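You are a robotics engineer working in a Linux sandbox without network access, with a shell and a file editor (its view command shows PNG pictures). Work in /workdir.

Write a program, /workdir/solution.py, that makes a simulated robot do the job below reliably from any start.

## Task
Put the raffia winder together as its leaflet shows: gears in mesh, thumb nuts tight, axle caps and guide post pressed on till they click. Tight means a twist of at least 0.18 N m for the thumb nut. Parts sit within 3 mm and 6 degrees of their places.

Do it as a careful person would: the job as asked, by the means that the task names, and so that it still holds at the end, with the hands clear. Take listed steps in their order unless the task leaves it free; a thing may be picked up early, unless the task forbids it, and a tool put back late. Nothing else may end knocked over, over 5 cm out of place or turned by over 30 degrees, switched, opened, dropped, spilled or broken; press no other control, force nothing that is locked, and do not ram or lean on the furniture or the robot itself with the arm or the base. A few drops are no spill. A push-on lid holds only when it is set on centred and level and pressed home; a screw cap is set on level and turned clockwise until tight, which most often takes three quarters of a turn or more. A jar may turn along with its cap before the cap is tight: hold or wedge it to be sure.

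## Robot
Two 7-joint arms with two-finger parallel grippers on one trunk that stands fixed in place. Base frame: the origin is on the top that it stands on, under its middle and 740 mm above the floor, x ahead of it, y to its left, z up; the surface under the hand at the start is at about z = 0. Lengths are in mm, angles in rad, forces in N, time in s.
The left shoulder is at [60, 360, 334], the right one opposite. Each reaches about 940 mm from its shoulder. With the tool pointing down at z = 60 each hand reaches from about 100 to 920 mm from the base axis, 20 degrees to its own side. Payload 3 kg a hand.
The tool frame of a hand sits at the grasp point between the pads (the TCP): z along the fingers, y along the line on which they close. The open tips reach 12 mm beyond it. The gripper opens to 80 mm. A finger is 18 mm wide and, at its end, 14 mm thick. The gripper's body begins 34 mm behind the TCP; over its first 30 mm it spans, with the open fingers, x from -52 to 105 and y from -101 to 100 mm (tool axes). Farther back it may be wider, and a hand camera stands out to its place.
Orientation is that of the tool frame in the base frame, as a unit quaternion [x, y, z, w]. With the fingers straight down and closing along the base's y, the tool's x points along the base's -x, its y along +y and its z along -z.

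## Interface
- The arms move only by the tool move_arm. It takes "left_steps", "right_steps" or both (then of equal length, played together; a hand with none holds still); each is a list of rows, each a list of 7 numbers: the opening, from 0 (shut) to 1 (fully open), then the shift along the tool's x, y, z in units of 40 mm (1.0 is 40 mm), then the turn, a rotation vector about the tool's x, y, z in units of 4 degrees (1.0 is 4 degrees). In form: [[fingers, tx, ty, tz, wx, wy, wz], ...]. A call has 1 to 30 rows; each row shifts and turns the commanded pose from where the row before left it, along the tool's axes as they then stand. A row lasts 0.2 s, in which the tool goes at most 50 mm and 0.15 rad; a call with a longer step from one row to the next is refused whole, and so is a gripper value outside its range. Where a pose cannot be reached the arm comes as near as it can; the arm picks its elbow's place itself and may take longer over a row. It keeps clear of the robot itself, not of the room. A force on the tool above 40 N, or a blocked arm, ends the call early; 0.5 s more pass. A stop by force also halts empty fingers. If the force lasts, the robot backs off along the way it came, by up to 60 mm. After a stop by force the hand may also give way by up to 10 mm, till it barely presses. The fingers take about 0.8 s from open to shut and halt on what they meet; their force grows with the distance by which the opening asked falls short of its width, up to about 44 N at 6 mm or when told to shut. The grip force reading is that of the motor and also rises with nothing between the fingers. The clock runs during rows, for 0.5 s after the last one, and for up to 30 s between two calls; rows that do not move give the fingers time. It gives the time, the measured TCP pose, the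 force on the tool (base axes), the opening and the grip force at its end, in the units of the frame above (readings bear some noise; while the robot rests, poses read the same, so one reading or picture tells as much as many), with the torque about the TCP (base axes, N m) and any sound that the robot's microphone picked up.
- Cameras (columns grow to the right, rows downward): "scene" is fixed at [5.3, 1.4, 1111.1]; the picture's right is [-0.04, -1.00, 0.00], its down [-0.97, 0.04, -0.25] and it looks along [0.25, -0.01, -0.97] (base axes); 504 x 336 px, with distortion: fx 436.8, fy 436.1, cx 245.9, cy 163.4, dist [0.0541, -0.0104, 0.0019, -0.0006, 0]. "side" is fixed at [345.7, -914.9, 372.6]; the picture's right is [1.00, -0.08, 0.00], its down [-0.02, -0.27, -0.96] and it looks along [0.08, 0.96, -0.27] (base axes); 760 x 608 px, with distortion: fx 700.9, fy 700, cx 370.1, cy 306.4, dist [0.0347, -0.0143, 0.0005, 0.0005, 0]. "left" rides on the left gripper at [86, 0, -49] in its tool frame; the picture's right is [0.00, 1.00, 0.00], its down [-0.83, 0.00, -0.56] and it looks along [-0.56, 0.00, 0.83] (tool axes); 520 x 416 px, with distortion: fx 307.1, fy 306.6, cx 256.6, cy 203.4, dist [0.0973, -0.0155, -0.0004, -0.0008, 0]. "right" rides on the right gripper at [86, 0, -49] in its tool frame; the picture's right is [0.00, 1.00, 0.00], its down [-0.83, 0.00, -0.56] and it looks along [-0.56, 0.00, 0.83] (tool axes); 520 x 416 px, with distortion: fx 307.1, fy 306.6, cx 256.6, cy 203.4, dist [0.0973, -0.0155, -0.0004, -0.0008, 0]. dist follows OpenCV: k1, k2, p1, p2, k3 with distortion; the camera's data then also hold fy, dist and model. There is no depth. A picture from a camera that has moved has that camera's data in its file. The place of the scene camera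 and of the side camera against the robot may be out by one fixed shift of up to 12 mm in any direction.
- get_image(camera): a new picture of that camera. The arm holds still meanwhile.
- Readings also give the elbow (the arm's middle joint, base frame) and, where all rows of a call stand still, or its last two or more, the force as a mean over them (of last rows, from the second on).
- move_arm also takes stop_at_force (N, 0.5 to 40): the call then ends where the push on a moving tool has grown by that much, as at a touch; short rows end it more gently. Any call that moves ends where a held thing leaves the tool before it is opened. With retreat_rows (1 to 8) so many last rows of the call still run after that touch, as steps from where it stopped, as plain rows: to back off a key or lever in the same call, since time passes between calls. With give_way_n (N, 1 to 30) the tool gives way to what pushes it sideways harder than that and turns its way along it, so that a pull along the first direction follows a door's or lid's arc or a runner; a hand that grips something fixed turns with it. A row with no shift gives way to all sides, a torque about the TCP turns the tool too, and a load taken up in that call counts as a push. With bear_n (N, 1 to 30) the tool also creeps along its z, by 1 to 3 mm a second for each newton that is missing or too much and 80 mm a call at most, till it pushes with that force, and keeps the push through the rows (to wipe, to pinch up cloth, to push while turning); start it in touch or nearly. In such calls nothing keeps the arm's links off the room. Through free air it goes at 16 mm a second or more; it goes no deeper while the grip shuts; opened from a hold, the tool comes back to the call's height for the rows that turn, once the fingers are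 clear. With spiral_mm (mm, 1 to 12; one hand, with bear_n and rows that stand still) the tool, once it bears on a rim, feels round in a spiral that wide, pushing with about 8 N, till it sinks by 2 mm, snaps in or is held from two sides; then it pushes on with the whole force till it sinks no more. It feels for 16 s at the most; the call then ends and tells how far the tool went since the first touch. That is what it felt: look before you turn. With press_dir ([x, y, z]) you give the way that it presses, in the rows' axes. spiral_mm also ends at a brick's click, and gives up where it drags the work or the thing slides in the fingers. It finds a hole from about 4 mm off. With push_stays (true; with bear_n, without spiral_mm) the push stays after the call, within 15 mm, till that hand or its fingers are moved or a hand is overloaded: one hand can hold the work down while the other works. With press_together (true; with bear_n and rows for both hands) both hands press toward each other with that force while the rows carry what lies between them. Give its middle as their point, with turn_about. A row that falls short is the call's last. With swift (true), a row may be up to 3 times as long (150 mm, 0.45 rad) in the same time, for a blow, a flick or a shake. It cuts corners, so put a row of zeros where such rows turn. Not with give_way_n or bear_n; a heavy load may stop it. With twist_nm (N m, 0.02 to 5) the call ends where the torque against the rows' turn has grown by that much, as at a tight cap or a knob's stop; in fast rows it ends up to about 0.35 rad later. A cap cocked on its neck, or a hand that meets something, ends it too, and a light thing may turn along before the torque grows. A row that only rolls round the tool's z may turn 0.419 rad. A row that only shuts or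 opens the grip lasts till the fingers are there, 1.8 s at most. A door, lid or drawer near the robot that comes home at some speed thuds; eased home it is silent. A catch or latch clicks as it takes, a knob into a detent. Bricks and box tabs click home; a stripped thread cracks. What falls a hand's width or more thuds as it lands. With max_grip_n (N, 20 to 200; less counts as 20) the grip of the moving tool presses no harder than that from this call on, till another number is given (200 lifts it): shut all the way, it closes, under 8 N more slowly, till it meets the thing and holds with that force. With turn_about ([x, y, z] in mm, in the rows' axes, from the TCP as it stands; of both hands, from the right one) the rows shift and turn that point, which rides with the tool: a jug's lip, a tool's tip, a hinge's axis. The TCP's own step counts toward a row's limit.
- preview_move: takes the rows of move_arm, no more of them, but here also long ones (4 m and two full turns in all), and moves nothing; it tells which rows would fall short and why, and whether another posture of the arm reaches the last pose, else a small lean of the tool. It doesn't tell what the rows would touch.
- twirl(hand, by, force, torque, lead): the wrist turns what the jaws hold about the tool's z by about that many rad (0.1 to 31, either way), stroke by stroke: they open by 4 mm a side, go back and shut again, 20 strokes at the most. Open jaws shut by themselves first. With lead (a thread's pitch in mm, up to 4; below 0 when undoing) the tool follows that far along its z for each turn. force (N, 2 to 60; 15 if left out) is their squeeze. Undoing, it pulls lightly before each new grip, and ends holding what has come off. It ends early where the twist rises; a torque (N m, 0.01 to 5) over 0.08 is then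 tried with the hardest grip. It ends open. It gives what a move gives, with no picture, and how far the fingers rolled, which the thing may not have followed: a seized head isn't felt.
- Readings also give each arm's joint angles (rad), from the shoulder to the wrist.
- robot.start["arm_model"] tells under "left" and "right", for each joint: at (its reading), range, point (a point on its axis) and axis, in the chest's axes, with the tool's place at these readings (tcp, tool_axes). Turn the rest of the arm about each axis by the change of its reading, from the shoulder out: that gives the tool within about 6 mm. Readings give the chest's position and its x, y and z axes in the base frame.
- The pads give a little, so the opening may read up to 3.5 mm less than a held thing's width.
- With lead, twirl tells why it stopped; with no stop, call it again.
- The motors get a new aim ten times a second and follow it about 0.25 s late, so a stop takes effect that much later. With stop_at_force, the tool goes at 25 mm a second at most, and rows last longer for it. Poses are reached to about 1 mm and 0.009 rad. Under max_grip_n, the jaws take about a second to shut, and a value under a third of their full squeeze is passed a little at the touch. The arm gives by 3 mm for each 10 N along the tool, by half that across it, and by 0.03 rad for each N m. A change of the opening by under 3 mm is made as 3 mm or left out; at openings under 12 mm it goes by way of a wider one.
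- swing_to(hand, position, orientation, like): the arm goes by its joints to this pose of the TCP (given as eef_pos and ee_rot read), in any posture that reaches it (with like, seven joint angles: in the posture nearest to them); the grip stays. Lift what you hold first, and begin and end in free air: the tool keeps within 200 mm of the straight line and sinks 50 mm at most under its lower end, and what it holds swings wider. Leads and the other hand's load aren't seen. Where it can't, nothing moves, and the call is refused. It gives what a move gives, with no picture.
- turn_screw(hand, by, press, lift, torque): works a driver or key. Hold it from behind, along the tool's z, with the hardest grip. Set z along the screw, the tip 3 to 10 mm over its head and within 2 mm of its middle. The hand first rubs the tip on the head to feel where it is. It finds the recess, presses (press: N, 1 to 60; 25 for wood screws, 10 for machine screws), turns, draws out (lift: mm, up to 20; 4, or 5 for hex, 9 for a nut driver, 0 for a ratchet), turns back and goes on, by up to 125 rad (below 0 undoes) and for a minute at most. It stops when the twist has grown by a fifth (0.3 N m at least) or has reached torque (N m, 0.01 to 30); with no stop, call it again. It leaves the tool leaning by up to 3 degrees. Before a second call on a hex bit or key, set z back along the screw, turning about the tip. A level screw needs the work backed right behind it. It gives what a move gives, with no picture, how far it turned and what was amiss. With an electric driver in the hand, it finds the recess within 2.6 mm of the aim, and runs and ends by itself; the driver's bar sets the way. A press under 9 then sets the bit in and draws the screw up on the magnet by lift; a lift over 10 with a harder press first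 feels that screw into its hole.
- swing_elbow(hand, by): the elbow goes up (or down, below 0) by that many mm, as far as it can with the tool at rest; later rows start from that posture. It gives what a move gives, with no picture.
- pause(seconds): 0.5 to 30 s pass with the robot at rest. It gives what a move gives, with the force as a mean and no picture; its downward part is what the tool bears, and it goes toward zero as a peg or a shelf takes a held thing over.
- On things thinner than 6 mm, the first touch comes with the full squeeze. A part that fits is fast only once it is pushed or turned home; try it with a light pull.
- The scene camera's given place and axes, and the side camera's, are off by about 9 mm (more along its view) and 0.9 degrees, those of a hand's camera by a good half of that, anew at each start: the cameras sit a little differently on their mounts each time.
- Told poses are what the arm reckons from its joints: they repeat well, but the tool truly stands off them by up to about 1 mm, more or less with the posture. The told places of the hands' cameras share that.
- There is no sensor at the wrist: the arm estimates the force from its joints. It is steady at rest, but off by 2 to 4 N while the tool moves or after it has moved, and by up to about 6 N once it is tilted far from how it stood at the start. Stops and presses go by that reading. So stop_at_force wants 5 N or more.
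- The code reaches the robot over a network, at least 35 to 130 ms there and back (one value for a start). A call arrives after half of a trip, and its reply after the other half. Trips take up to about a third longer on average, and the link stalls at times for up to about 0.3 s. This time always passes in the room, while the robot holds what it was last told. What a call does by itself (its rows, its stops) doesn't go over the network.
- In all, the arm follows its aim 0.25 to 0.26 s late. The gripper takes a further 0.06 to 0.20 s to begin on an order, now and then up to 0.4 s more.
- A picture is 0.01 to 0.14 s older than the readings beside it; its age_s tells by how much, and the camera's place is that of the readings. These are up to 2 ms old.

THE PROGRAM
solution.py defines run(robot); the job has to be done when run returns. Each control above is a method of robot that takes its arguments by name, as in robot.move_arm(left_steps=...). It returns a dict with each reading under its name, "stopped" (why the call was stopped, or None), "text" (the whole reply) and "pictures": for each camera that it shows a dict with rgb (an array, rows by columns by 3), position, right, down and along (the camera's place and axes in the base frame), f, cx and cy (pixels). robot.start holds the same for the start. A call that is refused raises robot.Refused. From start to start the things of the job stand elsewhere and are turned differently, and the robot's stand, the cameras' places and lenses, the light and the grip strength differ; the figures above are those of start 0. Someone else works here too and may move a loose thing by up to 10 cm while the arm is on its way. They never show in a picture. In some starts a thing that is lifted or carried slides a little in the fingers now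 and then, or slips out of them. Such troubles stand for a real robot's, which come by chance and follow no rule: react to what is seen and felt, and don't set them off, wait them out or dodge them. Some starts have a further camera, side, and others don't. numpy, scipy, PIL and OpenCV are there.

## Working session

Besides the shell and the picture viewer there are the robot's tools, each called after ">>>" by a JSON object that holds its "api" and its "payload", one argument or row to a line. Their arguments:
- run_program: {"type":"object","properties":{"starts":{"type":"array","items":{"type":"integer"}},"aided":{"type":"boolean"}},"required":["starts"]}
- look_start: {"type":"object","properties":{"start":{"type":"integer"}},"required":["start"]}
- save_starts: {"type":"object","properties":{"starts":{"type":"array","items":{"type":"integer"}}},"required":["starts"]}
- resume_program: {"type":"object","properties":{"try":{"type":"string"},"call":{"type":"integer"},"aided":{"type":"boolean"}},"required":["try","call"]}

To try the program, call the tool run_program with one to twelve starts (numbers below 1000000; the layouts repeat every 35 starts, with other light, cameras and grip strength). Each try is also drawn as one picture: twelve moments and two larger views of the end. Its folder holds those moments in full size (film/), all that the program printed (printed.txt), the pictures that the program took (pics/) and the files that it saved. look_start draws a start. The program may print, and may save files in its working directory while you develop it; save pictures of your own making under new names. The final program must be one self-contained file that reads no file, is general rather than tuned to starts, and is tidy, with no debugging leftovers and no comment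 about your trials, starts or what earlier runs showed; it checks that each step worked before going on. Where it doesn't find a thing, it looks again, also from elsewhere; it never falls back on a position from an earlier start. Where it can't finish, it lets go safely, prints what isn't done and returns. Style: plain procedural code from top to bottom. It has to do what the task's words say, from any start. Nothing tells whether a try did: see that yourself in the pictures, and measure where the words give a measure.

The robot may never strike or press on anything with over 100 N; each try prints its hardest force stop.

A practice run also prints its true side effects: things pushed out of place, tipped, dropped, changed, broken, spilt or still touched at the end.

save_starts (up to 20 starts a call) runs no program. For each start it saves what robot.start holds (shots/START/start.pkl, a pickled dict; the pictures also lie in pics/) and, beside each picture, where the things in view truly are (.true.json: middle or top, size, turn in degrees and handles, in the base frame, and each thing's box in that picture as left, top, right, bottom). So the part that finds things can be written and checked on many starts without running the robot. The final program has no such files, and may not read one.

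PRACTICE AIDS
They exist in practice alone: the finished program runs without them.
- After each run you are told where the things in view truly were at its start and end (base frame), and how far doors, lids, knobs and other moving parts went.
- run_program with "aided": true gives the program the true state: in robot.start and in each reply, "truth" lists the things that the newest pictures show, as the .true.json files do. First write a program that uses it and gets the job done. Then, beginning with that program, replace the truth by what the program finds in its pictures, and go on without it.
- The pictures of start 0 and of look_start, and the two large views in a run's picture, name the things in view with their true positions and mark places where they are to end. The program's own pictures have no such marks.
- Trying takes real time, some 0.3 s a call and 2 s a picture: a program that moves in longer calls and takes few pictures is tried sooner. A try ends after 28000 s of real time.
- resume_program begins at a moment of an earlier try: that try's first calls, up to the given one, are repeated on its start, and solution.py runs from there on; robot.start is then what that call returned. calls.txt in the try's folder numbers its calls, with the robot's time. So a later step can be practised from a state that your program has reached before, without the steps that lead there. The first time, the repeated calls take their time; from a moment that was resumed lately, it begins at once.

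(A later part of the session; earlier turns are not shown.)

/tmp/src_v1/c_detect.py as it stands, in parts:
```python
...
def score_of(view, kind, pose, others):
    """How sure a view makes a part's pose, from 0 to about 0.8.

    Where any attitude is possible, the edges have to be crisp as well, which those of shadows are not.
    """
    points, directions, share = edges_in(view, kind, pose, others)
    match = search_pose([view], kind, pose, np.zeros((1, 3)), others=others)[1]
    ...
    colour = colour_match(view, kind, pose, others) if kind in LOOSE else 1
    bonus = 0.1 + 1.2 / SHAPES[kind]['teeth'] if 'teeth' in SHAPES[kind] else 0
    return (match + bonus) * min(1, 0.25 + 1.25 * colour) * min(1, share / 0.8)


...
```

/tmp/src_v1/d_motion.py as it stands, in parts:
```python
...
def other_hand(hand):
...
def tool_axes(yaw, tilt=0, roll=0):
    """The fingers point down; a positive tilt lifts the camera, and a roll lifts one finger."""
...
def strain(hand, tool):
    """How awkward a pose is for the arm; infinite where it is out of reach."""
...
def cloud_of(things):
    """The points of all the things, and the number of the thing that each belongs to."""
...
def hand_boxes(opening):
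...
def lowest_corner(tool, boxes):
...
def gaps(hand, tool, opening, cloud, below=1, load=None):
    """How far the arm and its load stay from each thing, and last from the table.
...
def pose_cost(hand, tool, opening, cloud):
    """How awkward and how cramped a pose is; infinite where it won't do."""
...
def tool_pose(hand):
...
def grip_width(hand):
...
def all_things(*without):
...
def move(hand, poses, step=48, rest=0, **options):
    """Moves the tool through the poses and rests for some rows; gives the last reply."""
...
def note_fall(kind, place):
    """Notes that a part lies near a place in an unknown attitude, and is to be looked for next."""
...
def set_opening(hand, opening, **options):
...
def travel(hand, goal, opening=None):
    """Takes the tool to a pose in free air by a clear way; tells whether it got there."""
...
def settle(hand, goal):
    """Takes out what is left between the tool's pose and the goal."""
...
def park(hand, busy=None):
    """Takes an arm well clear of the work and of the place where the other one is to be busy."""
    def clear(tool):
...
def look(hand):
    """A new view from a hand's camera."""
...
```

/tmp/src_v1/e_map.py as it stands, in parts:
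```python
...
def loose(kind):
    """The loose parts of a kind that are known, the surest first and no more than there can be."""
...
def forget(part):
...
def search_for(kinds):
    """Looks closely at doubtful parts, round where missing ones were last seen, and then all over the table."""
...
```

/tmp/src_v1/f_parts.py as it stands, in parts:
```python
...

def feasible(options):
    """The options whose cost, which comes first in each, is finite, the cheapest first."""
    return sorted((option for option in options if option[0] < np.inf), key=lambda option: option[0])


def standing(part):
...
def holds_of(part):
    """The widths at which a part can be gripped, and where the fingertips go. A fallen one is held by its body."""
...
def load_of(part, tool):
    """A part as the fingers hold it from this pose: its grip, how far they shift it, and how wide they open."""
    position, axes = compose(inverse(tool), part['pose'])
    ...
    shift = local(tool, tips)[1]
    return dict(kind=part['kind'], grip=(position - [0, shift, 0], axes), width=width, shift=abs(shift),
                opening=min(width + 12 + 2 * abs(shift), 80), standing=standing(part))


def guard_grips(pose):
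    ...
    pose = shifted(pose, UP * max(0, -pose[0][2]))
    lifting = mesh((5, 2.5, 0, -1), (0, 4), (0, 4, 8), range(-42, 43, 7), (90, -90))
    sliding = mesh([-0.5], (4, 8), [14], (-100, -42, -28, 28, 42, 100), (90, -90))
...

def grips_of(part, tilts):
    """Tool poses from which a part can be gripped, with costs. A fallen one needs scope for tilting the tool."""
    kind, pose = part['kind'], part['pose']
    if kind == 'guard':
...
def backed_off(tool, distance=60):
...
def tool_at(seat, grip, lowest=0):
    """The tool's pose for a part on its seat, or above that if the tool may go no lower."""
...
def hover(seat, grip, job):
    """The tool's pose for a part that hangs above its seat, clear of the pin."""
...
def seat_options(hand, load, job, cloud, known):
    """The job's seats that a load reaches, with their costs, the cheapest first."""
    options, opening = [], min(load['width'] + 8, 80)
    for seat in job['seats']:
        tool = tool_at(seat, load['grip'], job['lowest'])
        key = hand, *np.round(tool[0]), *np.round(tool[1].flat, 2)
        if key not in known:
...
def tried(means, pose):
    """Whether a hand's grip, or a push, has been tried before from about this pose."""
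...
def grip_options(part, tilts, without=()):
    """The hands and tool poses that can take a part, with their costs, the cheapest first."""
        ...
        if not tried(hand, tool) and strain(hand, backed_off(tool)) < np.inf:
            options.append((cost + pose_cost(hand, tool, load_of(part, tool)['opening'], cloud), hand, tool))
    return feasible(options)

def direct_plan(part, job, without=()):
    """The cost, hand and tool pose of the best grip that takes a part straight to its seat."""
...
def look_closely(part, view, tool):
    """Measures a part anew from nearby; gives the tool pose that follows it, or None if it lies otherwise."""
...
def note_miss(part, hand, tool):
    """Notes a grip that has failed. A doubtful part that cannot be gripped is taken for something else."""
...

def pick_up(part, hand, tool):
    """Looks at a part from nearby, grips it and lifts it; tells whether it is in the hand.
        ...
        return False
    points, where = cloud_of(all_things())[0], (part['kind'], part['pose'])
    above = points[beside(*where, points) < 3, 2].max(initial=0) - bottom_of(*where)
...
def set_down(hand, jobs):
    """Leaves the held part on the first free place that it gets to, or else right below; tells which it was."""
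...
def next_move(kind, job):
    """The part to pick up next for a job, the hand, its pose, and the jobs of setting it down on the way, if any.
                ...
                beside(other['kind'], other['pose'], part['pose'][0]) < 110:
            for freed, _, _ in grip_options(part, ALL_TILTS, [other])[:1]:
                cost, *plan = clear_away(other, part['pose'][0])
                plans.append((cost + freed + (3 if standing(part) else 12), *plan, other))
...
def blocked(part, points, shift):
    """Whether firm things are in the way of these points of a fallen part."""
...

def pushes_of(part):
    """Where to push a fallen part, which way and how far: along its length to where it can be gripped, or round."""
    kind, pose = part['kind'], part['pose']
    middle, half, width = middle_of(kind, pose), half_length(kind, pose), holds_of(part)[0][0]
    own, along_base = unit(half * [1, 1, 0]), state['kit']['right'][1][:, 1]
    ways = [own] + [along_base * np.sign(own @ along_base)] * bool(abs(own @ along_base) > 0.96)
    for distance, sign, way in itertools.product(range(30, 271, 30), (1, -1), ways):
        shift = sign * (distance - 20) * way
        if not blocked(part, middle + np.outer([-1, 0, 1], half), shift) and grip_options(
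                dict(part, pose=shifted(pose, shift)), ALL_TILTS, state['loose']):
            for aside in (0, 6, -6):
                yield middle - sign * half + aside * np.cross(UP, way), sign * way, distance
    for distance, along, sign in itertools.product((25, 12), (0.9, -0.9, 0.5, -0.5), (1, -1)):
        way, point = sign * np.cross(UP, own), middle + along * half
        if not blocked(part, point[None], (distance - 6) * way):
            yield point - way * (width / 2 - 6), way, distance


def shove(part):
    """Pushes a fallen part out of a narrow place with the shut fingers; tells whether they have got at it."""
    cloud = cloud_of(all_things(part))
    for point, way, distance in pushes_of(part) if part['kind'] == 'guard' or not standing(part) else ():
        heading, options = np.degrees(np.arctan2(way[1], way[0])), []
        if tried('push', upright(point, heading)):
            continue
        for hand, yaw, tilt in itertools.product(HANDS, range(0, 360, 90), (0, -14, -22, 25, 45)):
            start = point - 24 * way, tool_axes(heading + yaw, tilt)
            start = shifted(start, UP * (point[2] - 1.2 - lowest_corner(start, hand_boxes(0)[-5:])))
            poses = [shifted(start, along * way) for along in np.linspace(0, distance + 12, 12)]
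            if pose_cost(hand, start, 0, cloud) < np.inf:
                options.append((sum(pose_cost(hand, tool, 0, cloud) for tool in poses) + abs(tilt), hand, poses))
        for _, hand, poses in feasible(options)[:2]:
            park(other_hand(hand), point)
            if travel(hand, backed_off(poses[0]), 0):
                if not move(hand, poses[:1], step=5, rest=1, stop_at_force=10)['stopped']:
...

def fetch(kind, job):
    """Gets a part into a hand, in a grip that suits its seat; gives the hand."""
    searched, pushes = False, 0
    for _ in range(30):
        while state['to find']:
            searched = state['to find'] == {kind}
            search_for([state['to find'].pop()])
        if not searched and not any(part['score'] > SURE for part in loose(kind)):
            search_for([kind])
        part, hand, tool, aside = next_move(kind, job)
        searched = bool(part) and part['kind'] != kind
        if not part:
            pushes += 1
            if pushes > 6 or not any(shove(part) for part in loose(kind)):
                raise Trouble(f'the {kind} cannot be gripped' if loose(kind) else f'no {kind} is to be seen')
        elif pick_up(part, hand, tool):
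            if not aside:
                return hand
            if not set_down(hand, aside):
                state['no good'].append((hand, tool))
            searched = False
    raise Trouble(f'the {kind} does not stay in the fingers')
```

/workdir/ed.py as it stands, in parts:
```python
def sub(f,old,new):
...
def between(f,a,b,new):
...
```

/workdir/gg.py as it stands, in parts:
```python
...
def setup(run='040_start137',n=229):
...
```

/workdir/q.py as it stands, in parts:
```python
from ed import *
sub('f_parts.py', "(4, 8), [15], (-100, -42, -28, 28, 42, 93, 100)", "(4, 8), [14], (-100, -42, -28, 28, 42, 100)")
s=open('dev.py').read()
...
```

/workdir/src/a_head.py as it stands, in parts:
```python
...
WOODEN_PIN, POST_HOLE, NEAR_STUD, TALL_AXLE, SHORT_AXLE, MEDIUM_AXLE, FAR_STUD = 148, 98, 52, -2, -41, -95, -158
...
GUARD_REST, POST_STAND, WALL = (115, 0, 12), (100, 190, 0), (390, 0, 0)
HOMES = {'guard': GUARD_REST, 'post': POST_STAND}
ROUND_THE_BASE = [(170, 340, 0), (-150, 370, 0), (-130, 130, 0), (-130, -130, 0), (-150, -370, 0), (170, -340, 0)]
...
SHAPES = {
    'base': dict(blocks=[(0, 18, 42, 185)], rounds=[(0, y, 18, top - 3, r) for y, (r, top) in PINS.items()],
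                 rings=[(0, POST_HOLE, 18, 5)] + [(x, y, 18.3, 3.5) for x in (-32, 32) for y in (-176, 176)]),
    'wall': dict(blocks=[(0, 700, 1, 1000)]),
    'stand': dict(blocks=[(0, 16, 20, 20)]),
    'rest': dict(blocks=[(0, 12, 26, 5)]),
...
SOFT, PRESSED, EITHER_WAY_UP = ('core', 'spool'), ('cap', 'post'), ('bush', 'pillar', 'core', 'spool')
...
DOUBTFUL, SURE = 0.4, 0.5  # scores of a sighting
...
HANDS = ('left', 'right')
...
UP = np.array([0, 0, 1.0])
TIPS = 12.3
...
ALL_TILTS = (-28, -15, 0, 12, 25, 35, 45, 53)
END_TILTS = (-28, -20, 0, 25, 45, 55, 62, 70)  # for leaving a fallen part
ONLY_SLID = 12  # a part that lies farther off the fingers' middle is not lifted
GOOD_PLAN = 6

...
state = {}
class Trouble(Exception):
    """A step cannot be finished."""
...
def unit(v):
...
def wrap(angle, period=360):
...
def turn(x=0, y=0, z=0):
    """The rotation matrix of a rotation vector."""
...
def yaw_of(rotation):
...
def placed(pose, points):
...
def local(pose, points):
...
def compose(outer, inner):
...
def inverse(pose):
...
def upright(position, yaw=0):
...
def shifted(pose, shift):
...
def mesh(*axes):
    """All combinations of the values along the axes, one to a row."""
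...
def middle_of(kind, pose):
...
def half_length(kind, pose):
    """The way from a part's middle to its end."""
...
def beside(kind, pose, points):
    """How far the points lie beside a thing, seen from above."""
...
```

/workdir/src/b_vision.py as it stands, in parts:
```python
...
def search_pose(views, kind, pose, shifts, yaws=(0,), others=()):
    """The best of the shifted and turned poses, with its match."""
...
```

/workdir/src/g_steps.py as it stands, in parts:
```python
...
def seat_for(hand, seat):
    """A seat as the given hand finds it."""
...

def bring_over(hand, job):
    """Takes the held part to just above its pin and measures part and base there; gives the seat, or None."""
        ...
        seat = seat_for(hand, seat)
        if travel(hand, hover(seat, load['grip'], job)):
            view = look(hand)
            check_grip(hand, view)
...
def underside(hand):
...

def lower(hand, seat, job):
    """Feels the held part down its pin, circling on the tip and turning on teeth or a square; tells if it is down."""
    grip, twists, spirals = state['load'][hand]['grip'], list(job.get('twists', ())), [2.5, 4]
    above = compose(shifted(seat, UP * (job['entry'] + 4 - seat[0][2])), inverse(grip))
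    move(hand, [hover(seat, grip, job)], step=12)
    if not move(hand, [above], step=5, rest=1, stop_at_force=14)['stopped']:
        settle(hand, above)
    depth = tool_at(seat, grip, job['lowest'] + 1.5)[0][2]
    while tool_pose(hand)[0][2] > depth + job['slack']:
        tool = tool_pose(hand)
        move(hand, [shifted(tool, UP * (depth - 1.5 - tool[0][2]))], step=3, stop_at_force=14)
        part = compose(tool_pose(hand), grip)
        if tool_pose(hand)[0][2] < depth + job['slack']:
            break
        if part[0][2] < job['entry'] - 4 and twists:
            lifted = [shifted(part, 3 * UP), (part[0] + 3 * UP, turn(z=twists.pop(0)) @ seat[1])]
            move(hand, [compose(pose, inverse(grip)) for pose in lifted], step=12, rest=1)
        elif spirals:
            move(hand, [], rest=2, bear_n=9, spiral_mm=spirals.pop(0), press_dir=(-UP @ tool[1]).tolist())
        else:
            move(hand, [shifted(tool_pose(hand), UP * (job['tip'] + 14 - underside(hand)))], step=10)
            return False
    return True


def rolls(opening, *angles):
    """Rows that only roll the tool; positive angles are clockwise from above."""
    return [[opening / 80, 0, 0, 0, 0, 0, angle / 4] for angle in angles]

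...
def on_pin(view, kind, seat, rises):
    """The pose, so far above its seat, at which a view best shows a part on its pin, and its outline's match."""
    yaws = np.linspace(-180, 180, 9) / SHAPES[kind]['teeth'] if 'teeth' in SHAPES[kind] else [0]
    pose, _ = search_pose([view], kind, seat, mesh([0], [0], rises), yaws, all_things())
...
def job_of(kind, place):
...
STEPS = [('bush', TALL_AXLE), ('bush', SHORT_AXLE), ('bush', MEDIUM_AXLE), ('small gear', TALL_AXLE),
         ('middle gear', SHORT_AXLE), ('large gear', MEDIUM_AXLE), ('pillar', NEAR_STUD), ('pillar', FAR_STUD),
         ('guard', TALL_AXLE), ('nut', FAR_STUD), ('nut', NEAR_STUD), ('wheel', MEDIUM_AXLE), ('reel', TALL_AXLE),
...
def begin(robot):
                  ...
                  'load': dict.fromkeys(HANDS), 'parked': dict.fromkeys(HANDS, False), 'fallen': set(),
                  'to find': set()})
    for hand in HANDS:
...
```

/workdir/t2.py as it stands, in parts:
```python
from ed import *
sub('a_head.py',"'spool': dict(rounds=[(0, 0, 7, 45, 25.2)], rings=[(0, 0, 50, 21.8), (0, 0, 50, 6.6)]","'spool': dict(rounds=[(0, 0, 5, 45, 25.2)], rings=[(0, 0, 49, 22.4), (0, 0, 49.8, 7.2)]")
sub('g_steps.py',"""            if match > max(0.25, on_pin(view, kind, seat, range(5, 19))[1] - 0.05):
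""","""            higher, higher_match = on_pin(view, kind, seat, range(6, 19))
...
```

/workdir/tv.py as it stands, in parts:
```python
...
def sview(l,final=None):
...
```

```bash
cd /workdir; export OMP_NUM_THREADS=1 OPENBLAS_NUM_THREADS=1 PYTHONPATH=.:$PYTHONPATH; cat > /tmp/p1.py <<'E'
from gg import *
v=setup();g=loose('guard')[0];K=state['kit']['right']
g['pose']=compose(K,upright([115,0,12]))
things=all_things(g);cloud=cloud_of(things);names=[t['kind'] for t in things]+['table']
way=-K[1][:,0];heading=np.degrees(np.arctan2(way[1],way[0]))
rows=[]
for along,yaw,tilt,roll in itertools.product((0,-20,20,-35,35),range(0,360,90),(0,-7,-14,-22,12,18,25,35,45),(0,-8,8,-15,15)):
    point=placed(g['pose'],[22,along,-2])
    axes=tool_axes(heading+yaw,tilt,roll)
    tip=hand_boxes(0)[[-10,-5]]
    corners=placed((np.zeros(3),axes),np.vstack([tip[:,[i,j,4]] for i in (0,1) for j in (2,3)]))
    front=(corners@way).max()
    start=(point-way*(front+3),axes)
    start=shifted(start,UP*(point[2]-1.2-lowest_corner(start,hand_boxes(0)[-5:])))
    poses=[shifted(start,a*way) for a in np.linspace(0,22,6)]
    for h in HANDS:
        if max(strain(h,p) for p in poses)<np.inf:
            G=np.array([gaps(h,p,0,cloud) for p in poses]);i,j=np.unravel_index(G.argmin(),G.shape)
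            rows.append((round(G.min(),1),names[j],i,h,along,yaw,tilt,roll,round(strain(h,start),1)))
rows.sort(key=lambda r:-r[0])
for r in rows[:30]:print(*r)
print([r for r in rows if r[4]==0 and r[7]==0][:8])
E
time python /tmp/p1.py
```

```text
4.3 leaflet 0 left 35 180 -7 0 0.2
4.3 leaflet 0 right 35 180 -7 0 0.2
4.0 leaflet 0 left 35 180 -7 -8 0.2
4.0 leaflet 0 right 35 180 -7 -8 0.4
3.8 base 5 left 20 180 -7 0 0.2
3.8 base 5 right 20 180 -7 0 0.2
3.7 leaflet 0 left 20 180 -7 -8 0.2
3.7 leaflet 0 right 20 180 -7 -8 0.3
3.0 small gear 5 left 0 180 -7 15 0.5
3.0 small gear 5 right 0 180 -7 15 1.0
3.0 base 5 left 35 180 -7 8 0.4
3.0 base 5 right 35 180 -7 8 0.2
2.7 small gear 5 left 20 180 -14 -8 0.3
2.7 small gear 5 right 20 180 -14 -8 0.7
2.6 leaflet 0 left -20 180 -7 8 0.4
2.6 leaflet 0 right -20 180 -7 8 0.2
2.5 leaflet 0 left -20 180 -7 15 0.6
2.5 leaflet 0 right -20 180 -7 15 1.1
2.5 leaflet 0 left -35 180 -7 0 0.3
2.5 leaflet 0 right -35 180 -7 0 0.1
2.2 leaflet 0 left -35 180 -7 8 0.5
2.2 leaflet 0 right -35 180 -7 8 0.2
2.1 leaflet 0 left -35 180 -7 15 0.6
2.1 leaflet 0 right -35 180 -7 15 1.2
1.9 tie 5 left 20 180 -7 -15 0.7
1.9 tie 5 right 20 180 -7 -15 0.5
1.5 pillar 5 right 20 180 -14 -15 0.7
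1.4 tie 5 left 35 180 -7 -15 0.8
1.4 tie 5 right 35 180 -7 -15 0.5
0.6 leaflet 0 left 0 180 -7 -15 0.6
[(np.float64(0.0), 'leaflet', np.int64(0), 'left', 0, 0, 0, 0, np.float64(0.6)), (np.float64(0.0), 'leaflet', np.int64(0), 'right', 0, 0, 0, 0, np.float64(0.5)), (np.float64(0.0), 'leaflet', np.int64(0), 'left', 0, 0, -7, 0, np.float64(0.7)), (np.float64(0.0), 'leaflet', np.int64(0), 'right', 0, 0, -7, 0, np.float64(0.6)), (np.float64(0.0), 'leaflet', np.int64(0), 'left', 0, 0, 12, 0, np.float64(0.7)), (np.float64(0.0), 'leaflet', np.int64(0), 'right', 0, 0, 12, 0, np.float64(0.7)), (np.float64(0.0), 'leaflet', np.int64(0), 'left', 0, 0, 18, 0, np.float64(1.2)), (np.float64(0.0), 'leaflet', np.int64(0), 'right', 0, 0, 18, 0, np.float64(1.7))]
real	0m19.346s
user	0m18.537s
sys	0m0.084s
```

```bash
cd /workdir; export OMP_NUM_THREADS=1 OPENBLAS_NUM_THREADS=1 PYTHONPATH=.:$PYTHONPATH; ls runs | tr '\n' ' ' | cut -c1-3000; cat > /tmp/p2.py <<'E'
from tv import *
import glob
seen={}
for f in sorted(glob.glob('runs/0[2-4]*/state_8.pkl')):
    s=int(f.split('start')[1].split('/')[0])%35; seen[s]=f
print(sorted(seen))
for s,f in sorted(seen.items()):
    state.clear();state.update({'fallen':set(),'to find':set(),**pickle.load(open(f,'rb'))})
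    K=state['kit']['right'];lf=[t for t in state['fixed'] if t['kind']=='leaflet'][0];L=local(K,lf['pose'][0])
    if L[0]>178: print(s,L.round());continue
    g=loose('guard')[0];job=job_of('guard',TALL_AXLE);out=[]
    for x in (115,97):
        g['pose']=compose(K,upright([x,0,12]));c,h,t=direct_plan(g,job)
        out.append((round(c,1),)+((local(g['pose'],t[0]).round().tolist(),round(np.degrees(np.arcsin(t[1][2,1]))),round(gaps(h,t,load_of(g,t)['opening'],cloud_of(all_things())).min(),1)) if h else ()))
    near=[(p['kind'],local(K,p['pose'][0])[:2].round().tolist()) for p in state['loose'] if p is not g and 40<local(K,p['pose'][0])[0] and abs(local(K,p['pose'][0])[1])<130]
    print(s,f[5:18],L.round(),round(yaw_of(K[1].T@lf['pose'][1]),1),str(out).replace('np.float64',''),near,flush=True)
E
time python /tmp/p2.py
```

```text
003_start3 004_start0 005_start0 006_start0 007_start0 008_start18 008_start28 008_start4 009_start0 010_start0 011_start0 012_start0 013_start0 014_start0 015_start0 016_start0 017_start0 018_start0 019_start0 020_start0 021_start0 022_start0 023_start0 024_start1 024_start10 024_start11 024_start12 024_start2 024_start3 024_start4 024_start5 024_start6 024_start7 024_start8 024_start9 025_start2 025_start6 025_start9 026_start12 026_start13 026_start14 026_start18 026_start2 026_start23 026_start28 026_start4 026_start5 026_start6 026_start7 026_start8 027_start0 027_start1 027_start9 028_start0 028_start14 028_start15 028_start16 028_start17 028_start18 028_start19 028_start23 028_start28 028_start3 028_start7 028_start8 029_start39 029_start46 029_start64 029_start79 030_start20 030_start21 030_start22 030_start24 030_start25 030_start26 031_start19 031_start27 031_start28 031_start29 031_start3 031_start30 031_start31 031_start32 031_start33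 031_start34 031_start56 031_start61 032_start29 033_start3 034_start0 034_start1 034_start2 034_start4 034_start5 034_start6 034_start7 034_start8 035_start0 035_start1 035_start10 035_start2 035_start4 035_start5 035_start6 035_start7 035_start8 035_start9 036_start36 036_start37 036_start38 036_start40 036_start41 036_start42 036_start43 036_start44 036_start45 036_start47 036_start55 036_start68 037_start48 037_start49 037_start50 037_start51 037_start52 037_start53 037_start54 037_start57 037_start58 037_start59 037_start60 037_start63 038_start0 038_start11 038_start14 038_start17 038_start2 038_start21 038_start4 038_start5 038_start8 038_start9 039_start105 039_start109 039_start116 039_start126 039_start131 039_start132 039_start134 039_start135 039_start136 039_start137 039_start139 039_start141 040_start126 040_start132 040_start137 041_start126 042_start126 043_start137 044_start137 
[0, 1, 2, 3, 4, 5, 6, 7, 8, 9, 10, 11, 12, 13, 14, 15, 16, 17, 18, 19, 20, 21, 22, 23, 24, 25, 26, 27, 28, 29, 30, 31, 32, 33, 34]
0 034_start0/st [171.  13.   0.] -0.5 [((12.0), [-14.0, -42.0, 11.0], -4, (3.1)), ((5.9), [0.0, -42.0, 10.0], 0, (6.0))] []
1 [178.   2.   0.]
2 036_start37/s [178.  -0.   0.] 0.0 [((7.5), [-8.0, -42.0, 10.0], 0, (4.5)), ((5.4), [0.0, -42.0, 10.0], 0, (6.0))] []
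3 036_start38/s [167.  14.   0.] -1.2 [((12.7), [-14.0, -42.0, 11.0], -4, (3.6)), ((9.6), [-4.0, -42.0, 10.0], 0, (4.0))] [('nut', [61.0, -85.0])]
4 [180.   2.   0.]
5 [180. -26.   0.]
6 036_start41/s [164. -10.   0.] 0.0 [((14.9), [-14.0, -42.0, 11.0], -4, (2.5)), ((10.5), [-4.0, -42.0, 10.0], 0, (4.0))] []
7 036_start42/s [177.  11.   0.] -0.0 [((9.3), [-8.0, -42.0, 10.0], 0, (3.2)), ((5.7), [0.0, -42.0, 10.0], 0, (6.0))] []
8 036_start43/s [169. -29.   0.] 1.7 [((13.0), [-14.0, -42.0, 11.0], -4, (2.9)), ((6.7), [0.0, -42.0, 10.0], 0, (5.4))] []
9 [179.   1.   0.]
10 [181. -36.   0.]
11 024_start11/s [175.  24.   0.] 1.2 [((9.3), [-4.0, -42.0, 8.0], -4, (4.8)), ((5.5), [0.0, -42.0, 10.0], 0, (6.0))] []
12 036_start47/s [174. -17.   0.] -2.0 [((11.8), [-4.0, -42.0, 8.0], -4, (3.1)), ((6.0), [0.0, -42.0, 10.0], 0, (6.0))] []
13 [179.   2.   0.]
14 037_start49/s [167.  65.   0.] -1.5 [((29.5), [-14.0, -42.0, 11.0], -4, (1.2)), ((11.7), [-4.0, -42.0, 10.0], 0, (3.5))] []
15 037_start50/s [166. -66.   0.] 1.5 [((14.8), [-14.0, -42.0, 11.0], -4, (2.4)), ((10.1), [-4.0, -42.0, 10.0], 0, (4.0))] [('cap', [60.0, -114.0])]
16 037_start51/s [166. -33.   0.] 3.5 [((11.9), [-14.0, -42.0, 11.0], -4, (3.3)), ((8.9), [-4.0, -42.0, 10.0], 0, (4.0))] []
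17 [181.  -4.   0.]
18 037_start53/s [158.  12.   0.] 0.0 [((124.4), [-14.0, 100.0, 9.0], -8, (0.5)), ((12.9), [-4.0, -42.0, 11.0], -4, (4.5))] []
19 [180.  -0.   0.]
20 036_start55/s [171.  -1.   0.] -1.2 [((11.7), [-14.0, -42.0, 11.0], -4, (3.3)), ((6.1), [0.0, -42.0, 10.0], 0, (6.0))] [('nut', [63.0, 70.0])]
21 [180.   2.   0.]
22 037_start57/s [174.  77.   0.] 1.2 [((11.5), [-8.0, -42.0, 10.0], 0, (2.9)), ((7.3), [0.0, -42.0, 10.0], 0, (6.0))] []
23 [179.   2.   0.]
24 037_start59/s [169.  28.   0.] 1.8 [((10.6), [-14.0, -42.0, 11.0], -4, (4.2)), ((6.5), [-0.0, -42.0, 10.0], 0, (6.0))] []
25 037_start60/s [170.   7.   0.] 0.2 [((12.3), [-14.0, -42.0, 11.0], -4, (3.0)), ((6.1), [-0.0, -42.0, 10.0], 0, (6.0))] []
26 [179.   0.   0.]
27 [179.   2.   0.]
28 037_start63/s [174. -14.   0.] 1.3 [((10.5), [-4.0, -42.0, 8.0], -4, (3.8)), ((6.0), [0.0, -42.0, 10.0], 0, (6.0))] []
29 032_start29/s [168.   2.   0.] 0.5 [((12.8), [-14.0, -42.0, 11.0], -4, (2.8)), ((6.6), [0.0, -42.0, 10.0], 0, (4.7))] []
30 031_start30/s [166.   0.   0.] 2.3 [((11.5), [-14.0, -42.0, 11.0], -4, (4.0)), ((8.5), [-0.0, -42.0, 10.0], 0, (3.5))] []
31 [178.   2.   0.]
32 040_start137/ [158.  27.   0.] -1.5 [((123.4), [-14.0, 100.0, 9.0], -8, (0.5)), (inf,)] [('cap', [66.0, -43.0])]
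33 [178.   1.   0.]
34 [178. -28.   0.]
real	1m29.072s
user	1m25.316s
sys	0m0.150s
```

```bash
cd /workdir; export OMP_NUM_THREADS=1 OPENBLAS_NUM_THREADS=1 PYTHONPATH=.:$PYTHONPATH; cp -r src /tmp/src_044; cat > /tmp/p3.py <<'E'
from tv import *
import glob
for d in sorted(glob.glob('runs/03[67]*')):
    run=d[5:];L=loadlog(run);txt=open(d+'/dev.txt').read().split('\n')
    for kind,place in (('large gear',MEDIUM_AXLE),('small gear',TALL_AXLE)):
        l=[l for l in L if l['name'].endswith(kind)][-1];v=sview(l);h=l['hand']
        x=nearest_truth(l,kind,np.zeros(3))
        if not x: print(run,kind,'no truth');continue
        seat=compose(state['kit'][h],upright([0,place,28]));seat=upright(seat[0],x['yaw'])
        T=360/SHAPES[kind]['teeth'];out=[]
        for k in range(5):
            p,m=on_pin(v,kind,(seat[0],seat[1]@turn(z=k*T)),range(-2,3));out.append(m)
        p,_=search_pose([v],kind,(seat[0],seat[1]@turn(z=31)),mesh([0],[0],range(-2,3)),np.arange(0,SHAPES[kind]['period'],T/8),all_things())
        print(run,kind[:5],np.round(out,2),round(wrap(yaw_of(p[1])-x['yaw'],SHAPES[kind]['period']),1),round(score_of(v,kind,on_pin(v,kind,seat,range(-2,3))[0],all_things()),2))
E
time python /tmp/p3.py
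```

```text
036_start36 large [0.63 0.61 0.59 0.59 0.61] -0.5 0.79
036_start36 small [0.49 0.41 0.43 0.43 0.42] -0.5 0.71
036_start37 large [0.59 0.57 0.56 0.57 0.58] -0.5 0.75
036_start37 small [0.43 0.37 0.41 0.4  0.38] -0.5 0.65
036_start38 large [0.57 0.55 0.54 0.53 0.54] -0.5 0.73
036_start38 small [0.49 0.38 0.45 0.44 0.39] -0.5 0.71
036_start40 large [0.64 0.61 0.61 0.6  0.61] -0.5 0.8
036_start40 small [0.48 0.38 0.42 0.42 0.4 ] -0.5 0.7
036_start41 large [0.59 0.55 0.55 0.55 0.57] -0.5 0.75
036_start41 small [0.31 0.24 0.28 0.28 0.26] -0.5 0.53
036_start42 large [0.59 0.57 0.56 0.56 0.59] -0.5 0.75
036_start42 small [0.54 0.46 0.48 0.48 0.45] -0.5 0.76
036_start43 large [0.62 0.59 0.59 0.59 0.6 ] -0.5 0.78
036_start43 small [0.47 0.4  0.41 0.41 0.38] -0.5 0.69
036_start44 large [0.59 0.57 0.57 0.55 0.57] -0.5 0.75
036_start44 small [0.42 0.36 0.39 0.39 0.36] -0.5 0.64
036_start45 large [0.66 0.64 0.62 0.62 0.63] -0.5 0.82
036_start45 small [0.49 0.43 0.45 0.46 0.43] -0.5 0.71
036_start47 large [0.51 0.5  0.49 0.48 0.5 ] -0.5 0.67
036_start47 small [0.47 0.39 0.41 0.42 0.37] -0.5 0.69
036_start55 large [0.56 0.56 0.54 0.52 0.54] -0.5 0.72
036_start55 small [0.42 0.36 0.39 0.38 0.36] -0.5 0.64
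036_start68 large [0.56 0.53 0.54 0.53 0.54] -0.5 0.72
036_start68 small [0.43 0.37 0.38 0.41 0.38] -0.5 0.65
037_start48 large [0.65 0.63 0.62 0.62 0.62] -0.5 0.81
037_start48 small [0.48 0.41 0.43 0.44 0.4 ] -0.5 0.7
037_start49 large [0.59 0.58 0.57 0.58 0.58] 1.8 0.75
037_start49 small [0.46 0.38 0.4  0.4  0.37] -0.5 0.68
037_start50 large [0.61 0.6  0.59 0.58 0.59] -0.5 0.77
037_start50 small [0.52 0.44 0.46 0.47 0.45] -0.5 0.74
037_start51 large [0.56 0.55 0.54 0.54 0.54] -0.5 0.72
037_start51 small [0.5  0.41 0.44 0.44 0.41] -0.5 0.72
037_start52 large [0.64 0.59 0.59 0.58 0.58] -0.5 0.8
037_start52 small [0.5  0.43 0.47 0.48 0.45] -0.5 0.72
037_start53 large [0.61 0.58 0.58 0.57 0.57] -0.5 0.77
037_start53 small [0.46 0.39 0.42 0.41 0.39] -0.5 0.68
037_start54 large [0.6  0.58 0.57 0.56 0.58] -0.5 0.76
037_start54 small [0.48 0.41 0.43 0.45 0.42] -0.5 0.7
037_start57 large [0.64 0.62 0.61 0.6  0.63] -0.5 0.8
037_start57 small [0.51 0.42 0.46 0.45 0.44] -0.5 0.73
037_start58 large [0.57 0.55 0.55 0.54 0.54] -0.5 0.73
037_start58 small [0.44 0.35 0.4  0.39 0.36] -0.5 0.66
037_start59 large [0.66 0.63 0.62 0.62 0.62] -0.5 0.82
037_start59 small [0.5  0.41 0.46 0.44 0.4 ] -0.5 0.72
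037_start60 large [0.62 0.6  0.59 0.58 0.6 ] -0.5 0.78
037_start60 small [0.46 0.38 0.41 0.41 0.38] -0.5 0.68
037_start63 large [0.57 0.54 0.51 0.5  0.54] -0.5 0.73
037_start63 small [0.44 0.4  0.41 0.4  0.38] -0.5 0.66
real	0m39.434s
user	0m35.071s
sys	0m1.310s
```

```bash
cd /workdir; export OMP_NUM_THREADS=1 OPENBLAS_NUM_THREADS=1 PYTHONPATH=.:$PYTHONPATH; cat > /tmp/e1.py <<'E'
from ed import *
# head
sub('a_head.py',"ONLY_SLID = 12  # a part that lies farther off the fingers' middle is not lifted\n","")
sub('a_head.py',"HOMES = {","GUARD_CLEAR = 97  # the guard's x at which the hand has room between the base and a leaflet that stands close\nHOMES = {")
# parts
sub('f_parts.py','''its grip, how far they shift it, and how wide they open."""''','''its grip, its width, and how wide they open for it."""''')
sub('f_parts.py','''width=width, shift=abs(shift),
                opening=min(width + 12 + 2 * abs(shift), 80), standing=standing(part))''','''width=width, standing=standing(part),
                opening=min(width + 12 + 2 * abs(shift), 80))''')
between('f_parts.py',"    lifting = mesh((5, 2.5","\n\ndef grips_of",'''    for depth, roll, off, along, yaw in mesh((5, 2.5, 0, -1), (0, 4), (0, 4, 8), range(-42, 43, 7), (90, -90)):
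        sunk = depth + (22 + off / 2) * np.sin(np.radians(roll))
        tool = compose(pose, ([-off, along, TIPS - sunk], turn(y=-roll) @ tool_axes(yaw)))
        if lowest_corner(tool, hand_boxes(56 + 2 * off)) > 0.5:
            yield tool, (along / 40) ** 2 + (5 - depth) ** 2 / 6 + roll / 4 + off / 8
''')
sub('f_parts.py','''def feasible(options):
    """The options whose cost, which comes first in each, is finite, the cheapest first."""
    return sorted((option for option in options if option[0] < np.inf), key=lambda option: option[0])''','''def feasible(options, limit=np.inf):
    """The options whose cost, which comes first in each, is under the limit, the cheapest first."""
    return sorted((option for option in options if option[0] < limit), key=lambda option: option[0])''')
sub('f_parts.py','''with their costs, the cheapest first."""
    cloud, options = cloud_of(all_things(*without)), []''','''with their costs, the cheapest first.

    The guard is rather pushed to a better place than taken from its rests in a cramped grip.
    """
    cloud, options = cloud_of(all_things(*without)), []''')
sub('f_parts.py','''['opening'], cloud), hand, tool))
    return feasible(options)''','''['opening'], cloud), hand, tool))
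    return feasible(options, 2 * GOOD_PLAN if part['kind'] == 'guard' and 'guard' not in state['fallen'] else np.inf)''')
between('f_parts.py','def pick_up(',"    points, where = cloud_of",'''def pick_up(part, hand, planned):
    """Looks at a part from nearby, grips it and lifts it; tells whether it is in the hand."""
    load = load_of(part, planned)
    park(other_hand(hand), planned[0])
    if not travel(hand, backed_off(planned), load['opening']):
        state['no good'].append((hand, planned))
        return False
    tool = look_closely(part, look(hand), planned)
    if not tool or np.linalg.norm(tool[0] - planned[0]) > 3 and pose_cost(
            hand, tool, load['opening'], cloud_of(all_things())) == np.inf:
        return False
    touched = move(hand, [backed_off(tool, 40), tool], step=5, rest=1, stop_at_force=10)['stopped']
    if np.linalg.norm(tool_pose(hand)[0] - tool[0]) < (2.5 if touched else 5):
        set_opening(hand, 0, max_grip_n=20 if part['kind'] in SOFT else 200)
    if not -5 < grip_width(hand) - load['width'] < 2:
        note_miss(part, hand, tool)
        set_opening(hand, load['opening'])
        move(hand, [backed_off(tool)], step=20)
        return False
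    forget(part)
    state['load'][hand] = load_of(part, tool_pose(hand))
''')
sub('f_parts.py','''            for freed, _, _ in grip_options(part, ALL_TILTS, [other])[:1]:
                cost, *plan''','''            close = beside(part['kind'], part['pose'], other['pose'][0]) < 35
            for freed in [option[0] for option in grip_options(part, ALL_TILTS, [other])[:1]] or [50] * bool(close):
                cost, *plan''')
between('f_parts.py','def pushes_of(','            if pose_cost(hand, start, 0','''def pushes_of(part):
    """Where to push a part, which way and how far: off the leaflet, lengthwise to where it can be gripped, or round."""
    kind, pose, kit = part['kind'], part['pose'], state['kit']['right']
    middle, half, width = middle_of(kind, pose), half_length(kind, pose), holds_of(part)[0][0]
    own, (outward, along_base, _) = unit(half * [1, 1, 0]), kit[1].T
    too_far, parallel = local(kit, middle)[0] - GUARD_CLEAR, bool(abs(own @ along_base) > 0.96)
    for along in (0, 20, -20, 35, -35) if kind == 'guard' and parallel and too_far > 6 else ():
        yield middle + along * own + outward * width / 2 - UP * min(4, middle[2] - 2.5), -outward, too_far
    ways = [own] + [along_base * np.sign(own @ along_base)] * parallel
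    for distance, sign, way in itertools.product(range(30, 271, 30), (1, -1), ways):
        shift = sign * (distance - 20) * way
        if not blocked(part, middle + np.outer([-1, 0, 1], half), shift) and grip_options(
                dict(part, pose=shifted(pose, shift)), ALL_TILTS, state['loose']):
            for aside in (0, 6, -6):
                yield middle - sign * half + aside * np.cross(UP, way), sign * way, distance
    for distance, along, sign in itertools.product((30, 17), (0.9, -0.9, 0.5, -0.5), (1, -1)):
        way, point = sign * np.cross(UP, own), middle + along * half
        if not blocked(part, point[None], (distance - 11) * way):
            yield point - way * width / 2, way, distance


def shove(part):
    """Pushes the guard or a fallen part out of a narrow place with the shut fingers; tells whether they got at it."""
    cloud, stances = cloud_of(all_things(part)), mesh(range(0, 360, 90), (0, -7, -14, -22, 25, 45), (12, 4))
    for point, way, distance in pushes_of(part) if part['kind'] == 'guard' or not standing(part) else ():
        heading, options = np.degrees(np.arctan2(way[1], way[0])), []
        if tried('push', upright(point, heading)):
            continue
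        for hand, (yaw, tilt, gap) in itertools.product(HANDS, stances):
            axes = tool_axes(heading + yaw, tilt)
            tips = mesh((-9, 9), (-15, 15), [TIPS]) @ axes.T
            start = point - way * (gap + (tips @ way).max()) - UP * (1.2 + tips[:, 2].min()), axes
            poses = [shifted(start, along * way) for along in np.linspace(0, gap + distance, 12)]
''')
sub('f_parts.py','''                options.append((sum(pose_cost(hand, tool, 0, cloud) for tool in poses) + abs(tilt), hand, poses))''','''                options.append((sum(pose_cost(hand, tool, 0, cloud) for tool in poses) + abs(tilt) - gap, hand, poses))''')
between('f_parts.py','def fetch(',None,'''def fetch(kind, job):
    """Gets a part into a hand, in a grip that suits its seat; gives the hand."""
    searched, pushes = False, 0
    for _ in range(30):
        while state['to find']:
            searched = state['to find'] == {kind}
            search_for([state['to find'].pop()])
        if not searched and not any(part['score'] > SURE for part in loose(kind)):
            search_for([kind])
        part, hand, tool, aside = next_move(kind, job)
        searched = bool(part) and part['kind'] != kind
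        if not part and not loose(kind) and kind not in state['elusive']:
            state['elusive'].add(kind)
            note_fall(kind, state['last seen'].get(kind, job['seats'][0][0]))
        elif not part:
            pushes += 1
            if pushes > 6 or not any(shove(part) for part in loose(kind)):
                raise Trouble(f'the {kind} cannot be gripped' if loose(kind) else f'no {kind} is to be seen')
        elif pick_up(part, hand, tool):
            if not aside:
                return hand
            if not set_down(hand, aside):
                state['no good'].append((hand, tool))
            searched = False
    raise Trouble(f'the {kind} does not stay in the fingers')
''')
sub('c_detect.py','''    Where any attitude is possible, the edges have to be crisp as well, which those of shadows are not.
''','''    Where any attitude is possible, the edges have to be crisp as well, which those of shadows are not.
    Less is asked of a part that a whole search has not found.
''')
sub('c_detect.py',"""    bonus = 0.1 + 1.2 / SHAPES[kind]['teeth'] if 'teeth' in SHAPES[kind] else 0
""","""    bonus = (0.1 + 1.2 / SHAPES[kind]['teeth'] if 'teeth' in SHAPES[kind] else 0) + 0.12 * (kind in state['elusive'])
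""")
sub('g_steps.py',"""                  'to find': set()})""","""                  'to find': set(), 'elusive': set()})""")
# steps
sub('g_steps.py','''        if travel(hand, hover(seat, load['grip'], job)):
            view = look(hand)''','''        if not has_sagged(hand) and travel(hand, hover(seat, load['grip'], job)):
            view = look(hand)''')
sub('g_steps.py','def bring_over(','''def has_sagged(hand):
    """Whether the held part has slid so far that the fingers are on a thinner piece of it."""
    return grip_width(hand) < state['load'][hand]['width'] - 6


def bring_over(''')
between('g_steps.py','def lower(','\n\ndef rolls','''def lower(hand, seat, job):
    """Feels the held part down its pin, circling on the tip and turning on teeth or a square.

    Tells whether to let go: the part is down, or it is on the pin and can be neither steered nor lifted off.
    """
    grip, twists, spirals = state['load'][hand]['grip'], list(job.get('twists', ())), [2.5, 4]
    above = compose(shifted(seat, UP * (job['entry'] + 4 - seat[0][2])), inverse(grip))
    move(hand, [hover(seat, grip, job)], step=12)
    if not move(hand, [above], step=5, rest=1, stop_at_force=14)['stopped']:
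        settle(hand, above)
    depth = tool_at(seat, grip, job['lowest'] + 1.5)[0][2]
    while tool_pose(hand)[0][2] > depth + job['slack']:
        tool = tool_pose(hand)
        move(hand, [shifted(tool, UP * (depth - 1.5 - tool[0][2]))], step=3, stop_at_force=14)
        part = compose(tool_pose(hand), grip)
        threaded = part[0][2] < job['entry'] - 4
        if tool_pose(hand)[0][2] < depth + job['slack'] or threaded and has_sagged(hand):
            break
        if threaded and twists:
            lifted = [shifted(part, 3 * UP), (part[0] + 3 * UP, turn(z=twists.pop(0)) @ seat[1])]
            move(hand, [compose(pose, inverse(grip)) for pose in lifted], step=12, rest=1)
        elif spirals:
            move(hand, [], rest=2, bear_n=9, spiral_mm=spirals.pop(0), press_dir=(-UP @ tool[1]).tolist())
        else:
            clear = shifted(tool_pose(hand), UP * (job['tip'] + 25 - underside(hand)))
            return bool(move(hand, [clear], step=5, stop_at_force=25)['stopped'])
    return True
''')
sub('g_steps.py',"""    yaws = np.linspace(-180, 180, 9) / SHAPES[kind]['teeth'] if 'teeth' in SHAPES[kind] else [0]""","""    yaws = np.arange(0, SHAPES[kind]['period'], 45 / SHAPES[kind]['teeth']) if 'teeth' in SHAPES[kind] else [0]""")
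E
python /tmp/e1.py; awk 'length>120{print FILENAME": "FNR}' src/*.py; sed -n '/^def stuck_on_pin/,/^def yaw_on_base/p' src/g_steps.py | head -5
```

```text
def stuck_on_pin(view, kind, seat):
    """Whether a view shows a part that has stayed above its seat; if so, it is listed as one to be picked up."""
    pose, match = on_pin(view, kind, seat, range(5, 30))
    if match > SURE:
        state['loose'].append(dict(kind=kind, pose=pose, score=match, eye=view['camera'][0]))
```

```bash
cd /workdir; export OMP_NUM_THREADS=1 OPENBLAS_NUM_THREADS=1 PYTHONPATH=.:$PYTHONPATH; cat > /tmp/p4.py <<'E'
from tv import *
import glob,collections
pos=collections.defaultdict(list);neg=collections.defaultdict(list)
for d in sorted(glob.glob('runs/03[67]*'))[::2]:
    run=d[5:];L=loadlog(run);S=[pickle.loads(l['state']) for l in L]
    for i,(kind,place) in enumerate(STEPS):
        ls=[l for l,s in zip(L,S) if len(s['fitted'])==i and l['name'].endswith(kind)]
        if not ls: continue
        def sc(l,fitted=None):
            v=sview(l);state['elusive']=set();state['fallen'].add(kind)
            if fitted: state['fitted']=fitted
            try: job=job_of(kind,place)
            except StopIteration: return None
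            seat=seat_for(l['hand'],job['seats'][0]);seat=shifted(seat,-UP*job.get('sinks',0))
            out=[]
            for rises in (range(-2,3),range(5,30)):
                p,m=on_pin(v,kind,seat,rises);out+=[m,score_of(v,kind,p,all_things())]
            return out
        pos[kind].append(sc(ls[-1]))
        prev=[l for l,s in zip(L,S) if len(s['fitted'])==i-1]
        if i and prev:
            r=sc(prev[-1],pickle.loads(ls[0]['state'])['fitted'])
            if r: neg[kind].append(r)
for k in pos:
    P=np.array(pos[k]);N=np.array(neg[k])
    print(f'{k:12s} seated: match {P[:,0].min():.2f}-{np.median(P[:,0]):.2f} score {P[:,1].min():.2f}-{np.median(P[:,1]):.2f}  higher max {P[:,2].max():.2f} {P[:,3].max():.2f} | empty: {N.max(0)}')
E
time python /tmp/p4.py
```

```text
bush         seated: match 0.69-0.74 score 0.35-0.60  higher max 0.75 0.70 | empty: [0.17 0.06 0.26 0.17]
small gear   seated: match 0.31-0.48 score 0.60-0.78  higher max 0.48 0.75 | empty: [0.12 0.08 0.17 0.07]
middle gear  seated: match 0.59-0.69 score 0.73-0.85  higher max 0.39 0.53 | empty: [0.19 0.1  0.12 0.18]
large gear   seated: match 0.56-0.61 score 0.77-0.81  higher max 0.29 0.46 | empty: [0.04 0.04 0.07 0.04]
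pillar       seated: match 0.65-0.78 score 0.48-0.71  higher max 0.81 0.73 | empty: [0.16 0.02 0.1  0.03]
guard        seated: match 0.86-0.92 score 0.61-0.69  higher max 0.92 0.70 | empty: [0.32 0.12 0.34 0.16]
nut          seated: match 0.39-0.54 score 0.39-0.53  higher max 0.20 0.22 | empty: [0.29 0.24 0.27 0.22]
wheel        seated: match 0.68-0.79 score 0.63-0.74  higher max 0.47 0.40 | empty: [0. 0. 0. 0.]
reel         seated: match 0.46-0.67 score 0.45-0.63  higher max 0.71 0.71 | empty: [0.26 0.11 0.14 0.08]
core         seated: match 0.73-0.79 score 0.63-0.77  higher max 0.78 0.73 | empty: [0.28 0.1  0.28 0.14]
flange       seated: match 0.57-0.67 score 0.49-0.63  higher max 0.52 0.45 | empty: [0.12 0.06 0.07 0.05]
cap          seated: match 0.63-0.73 score 0.57-0.72  higher max 0.51 0.38 | empty: [0.49 0.2  0.27 0.12]
spool        seated: match 0.38-0.58 score 0.32-0.48  higher max 0.43 0.40 | empty: [0. 0. 0. 0.]
post         seated: match 0.64-0.73 score 0.53-0.64  higher max 0.53 0.45 | empty: [0.18 0.13 0.17 0.17]
real	1m11.857s
user	1m8.611s
sys	0m0.855s
```

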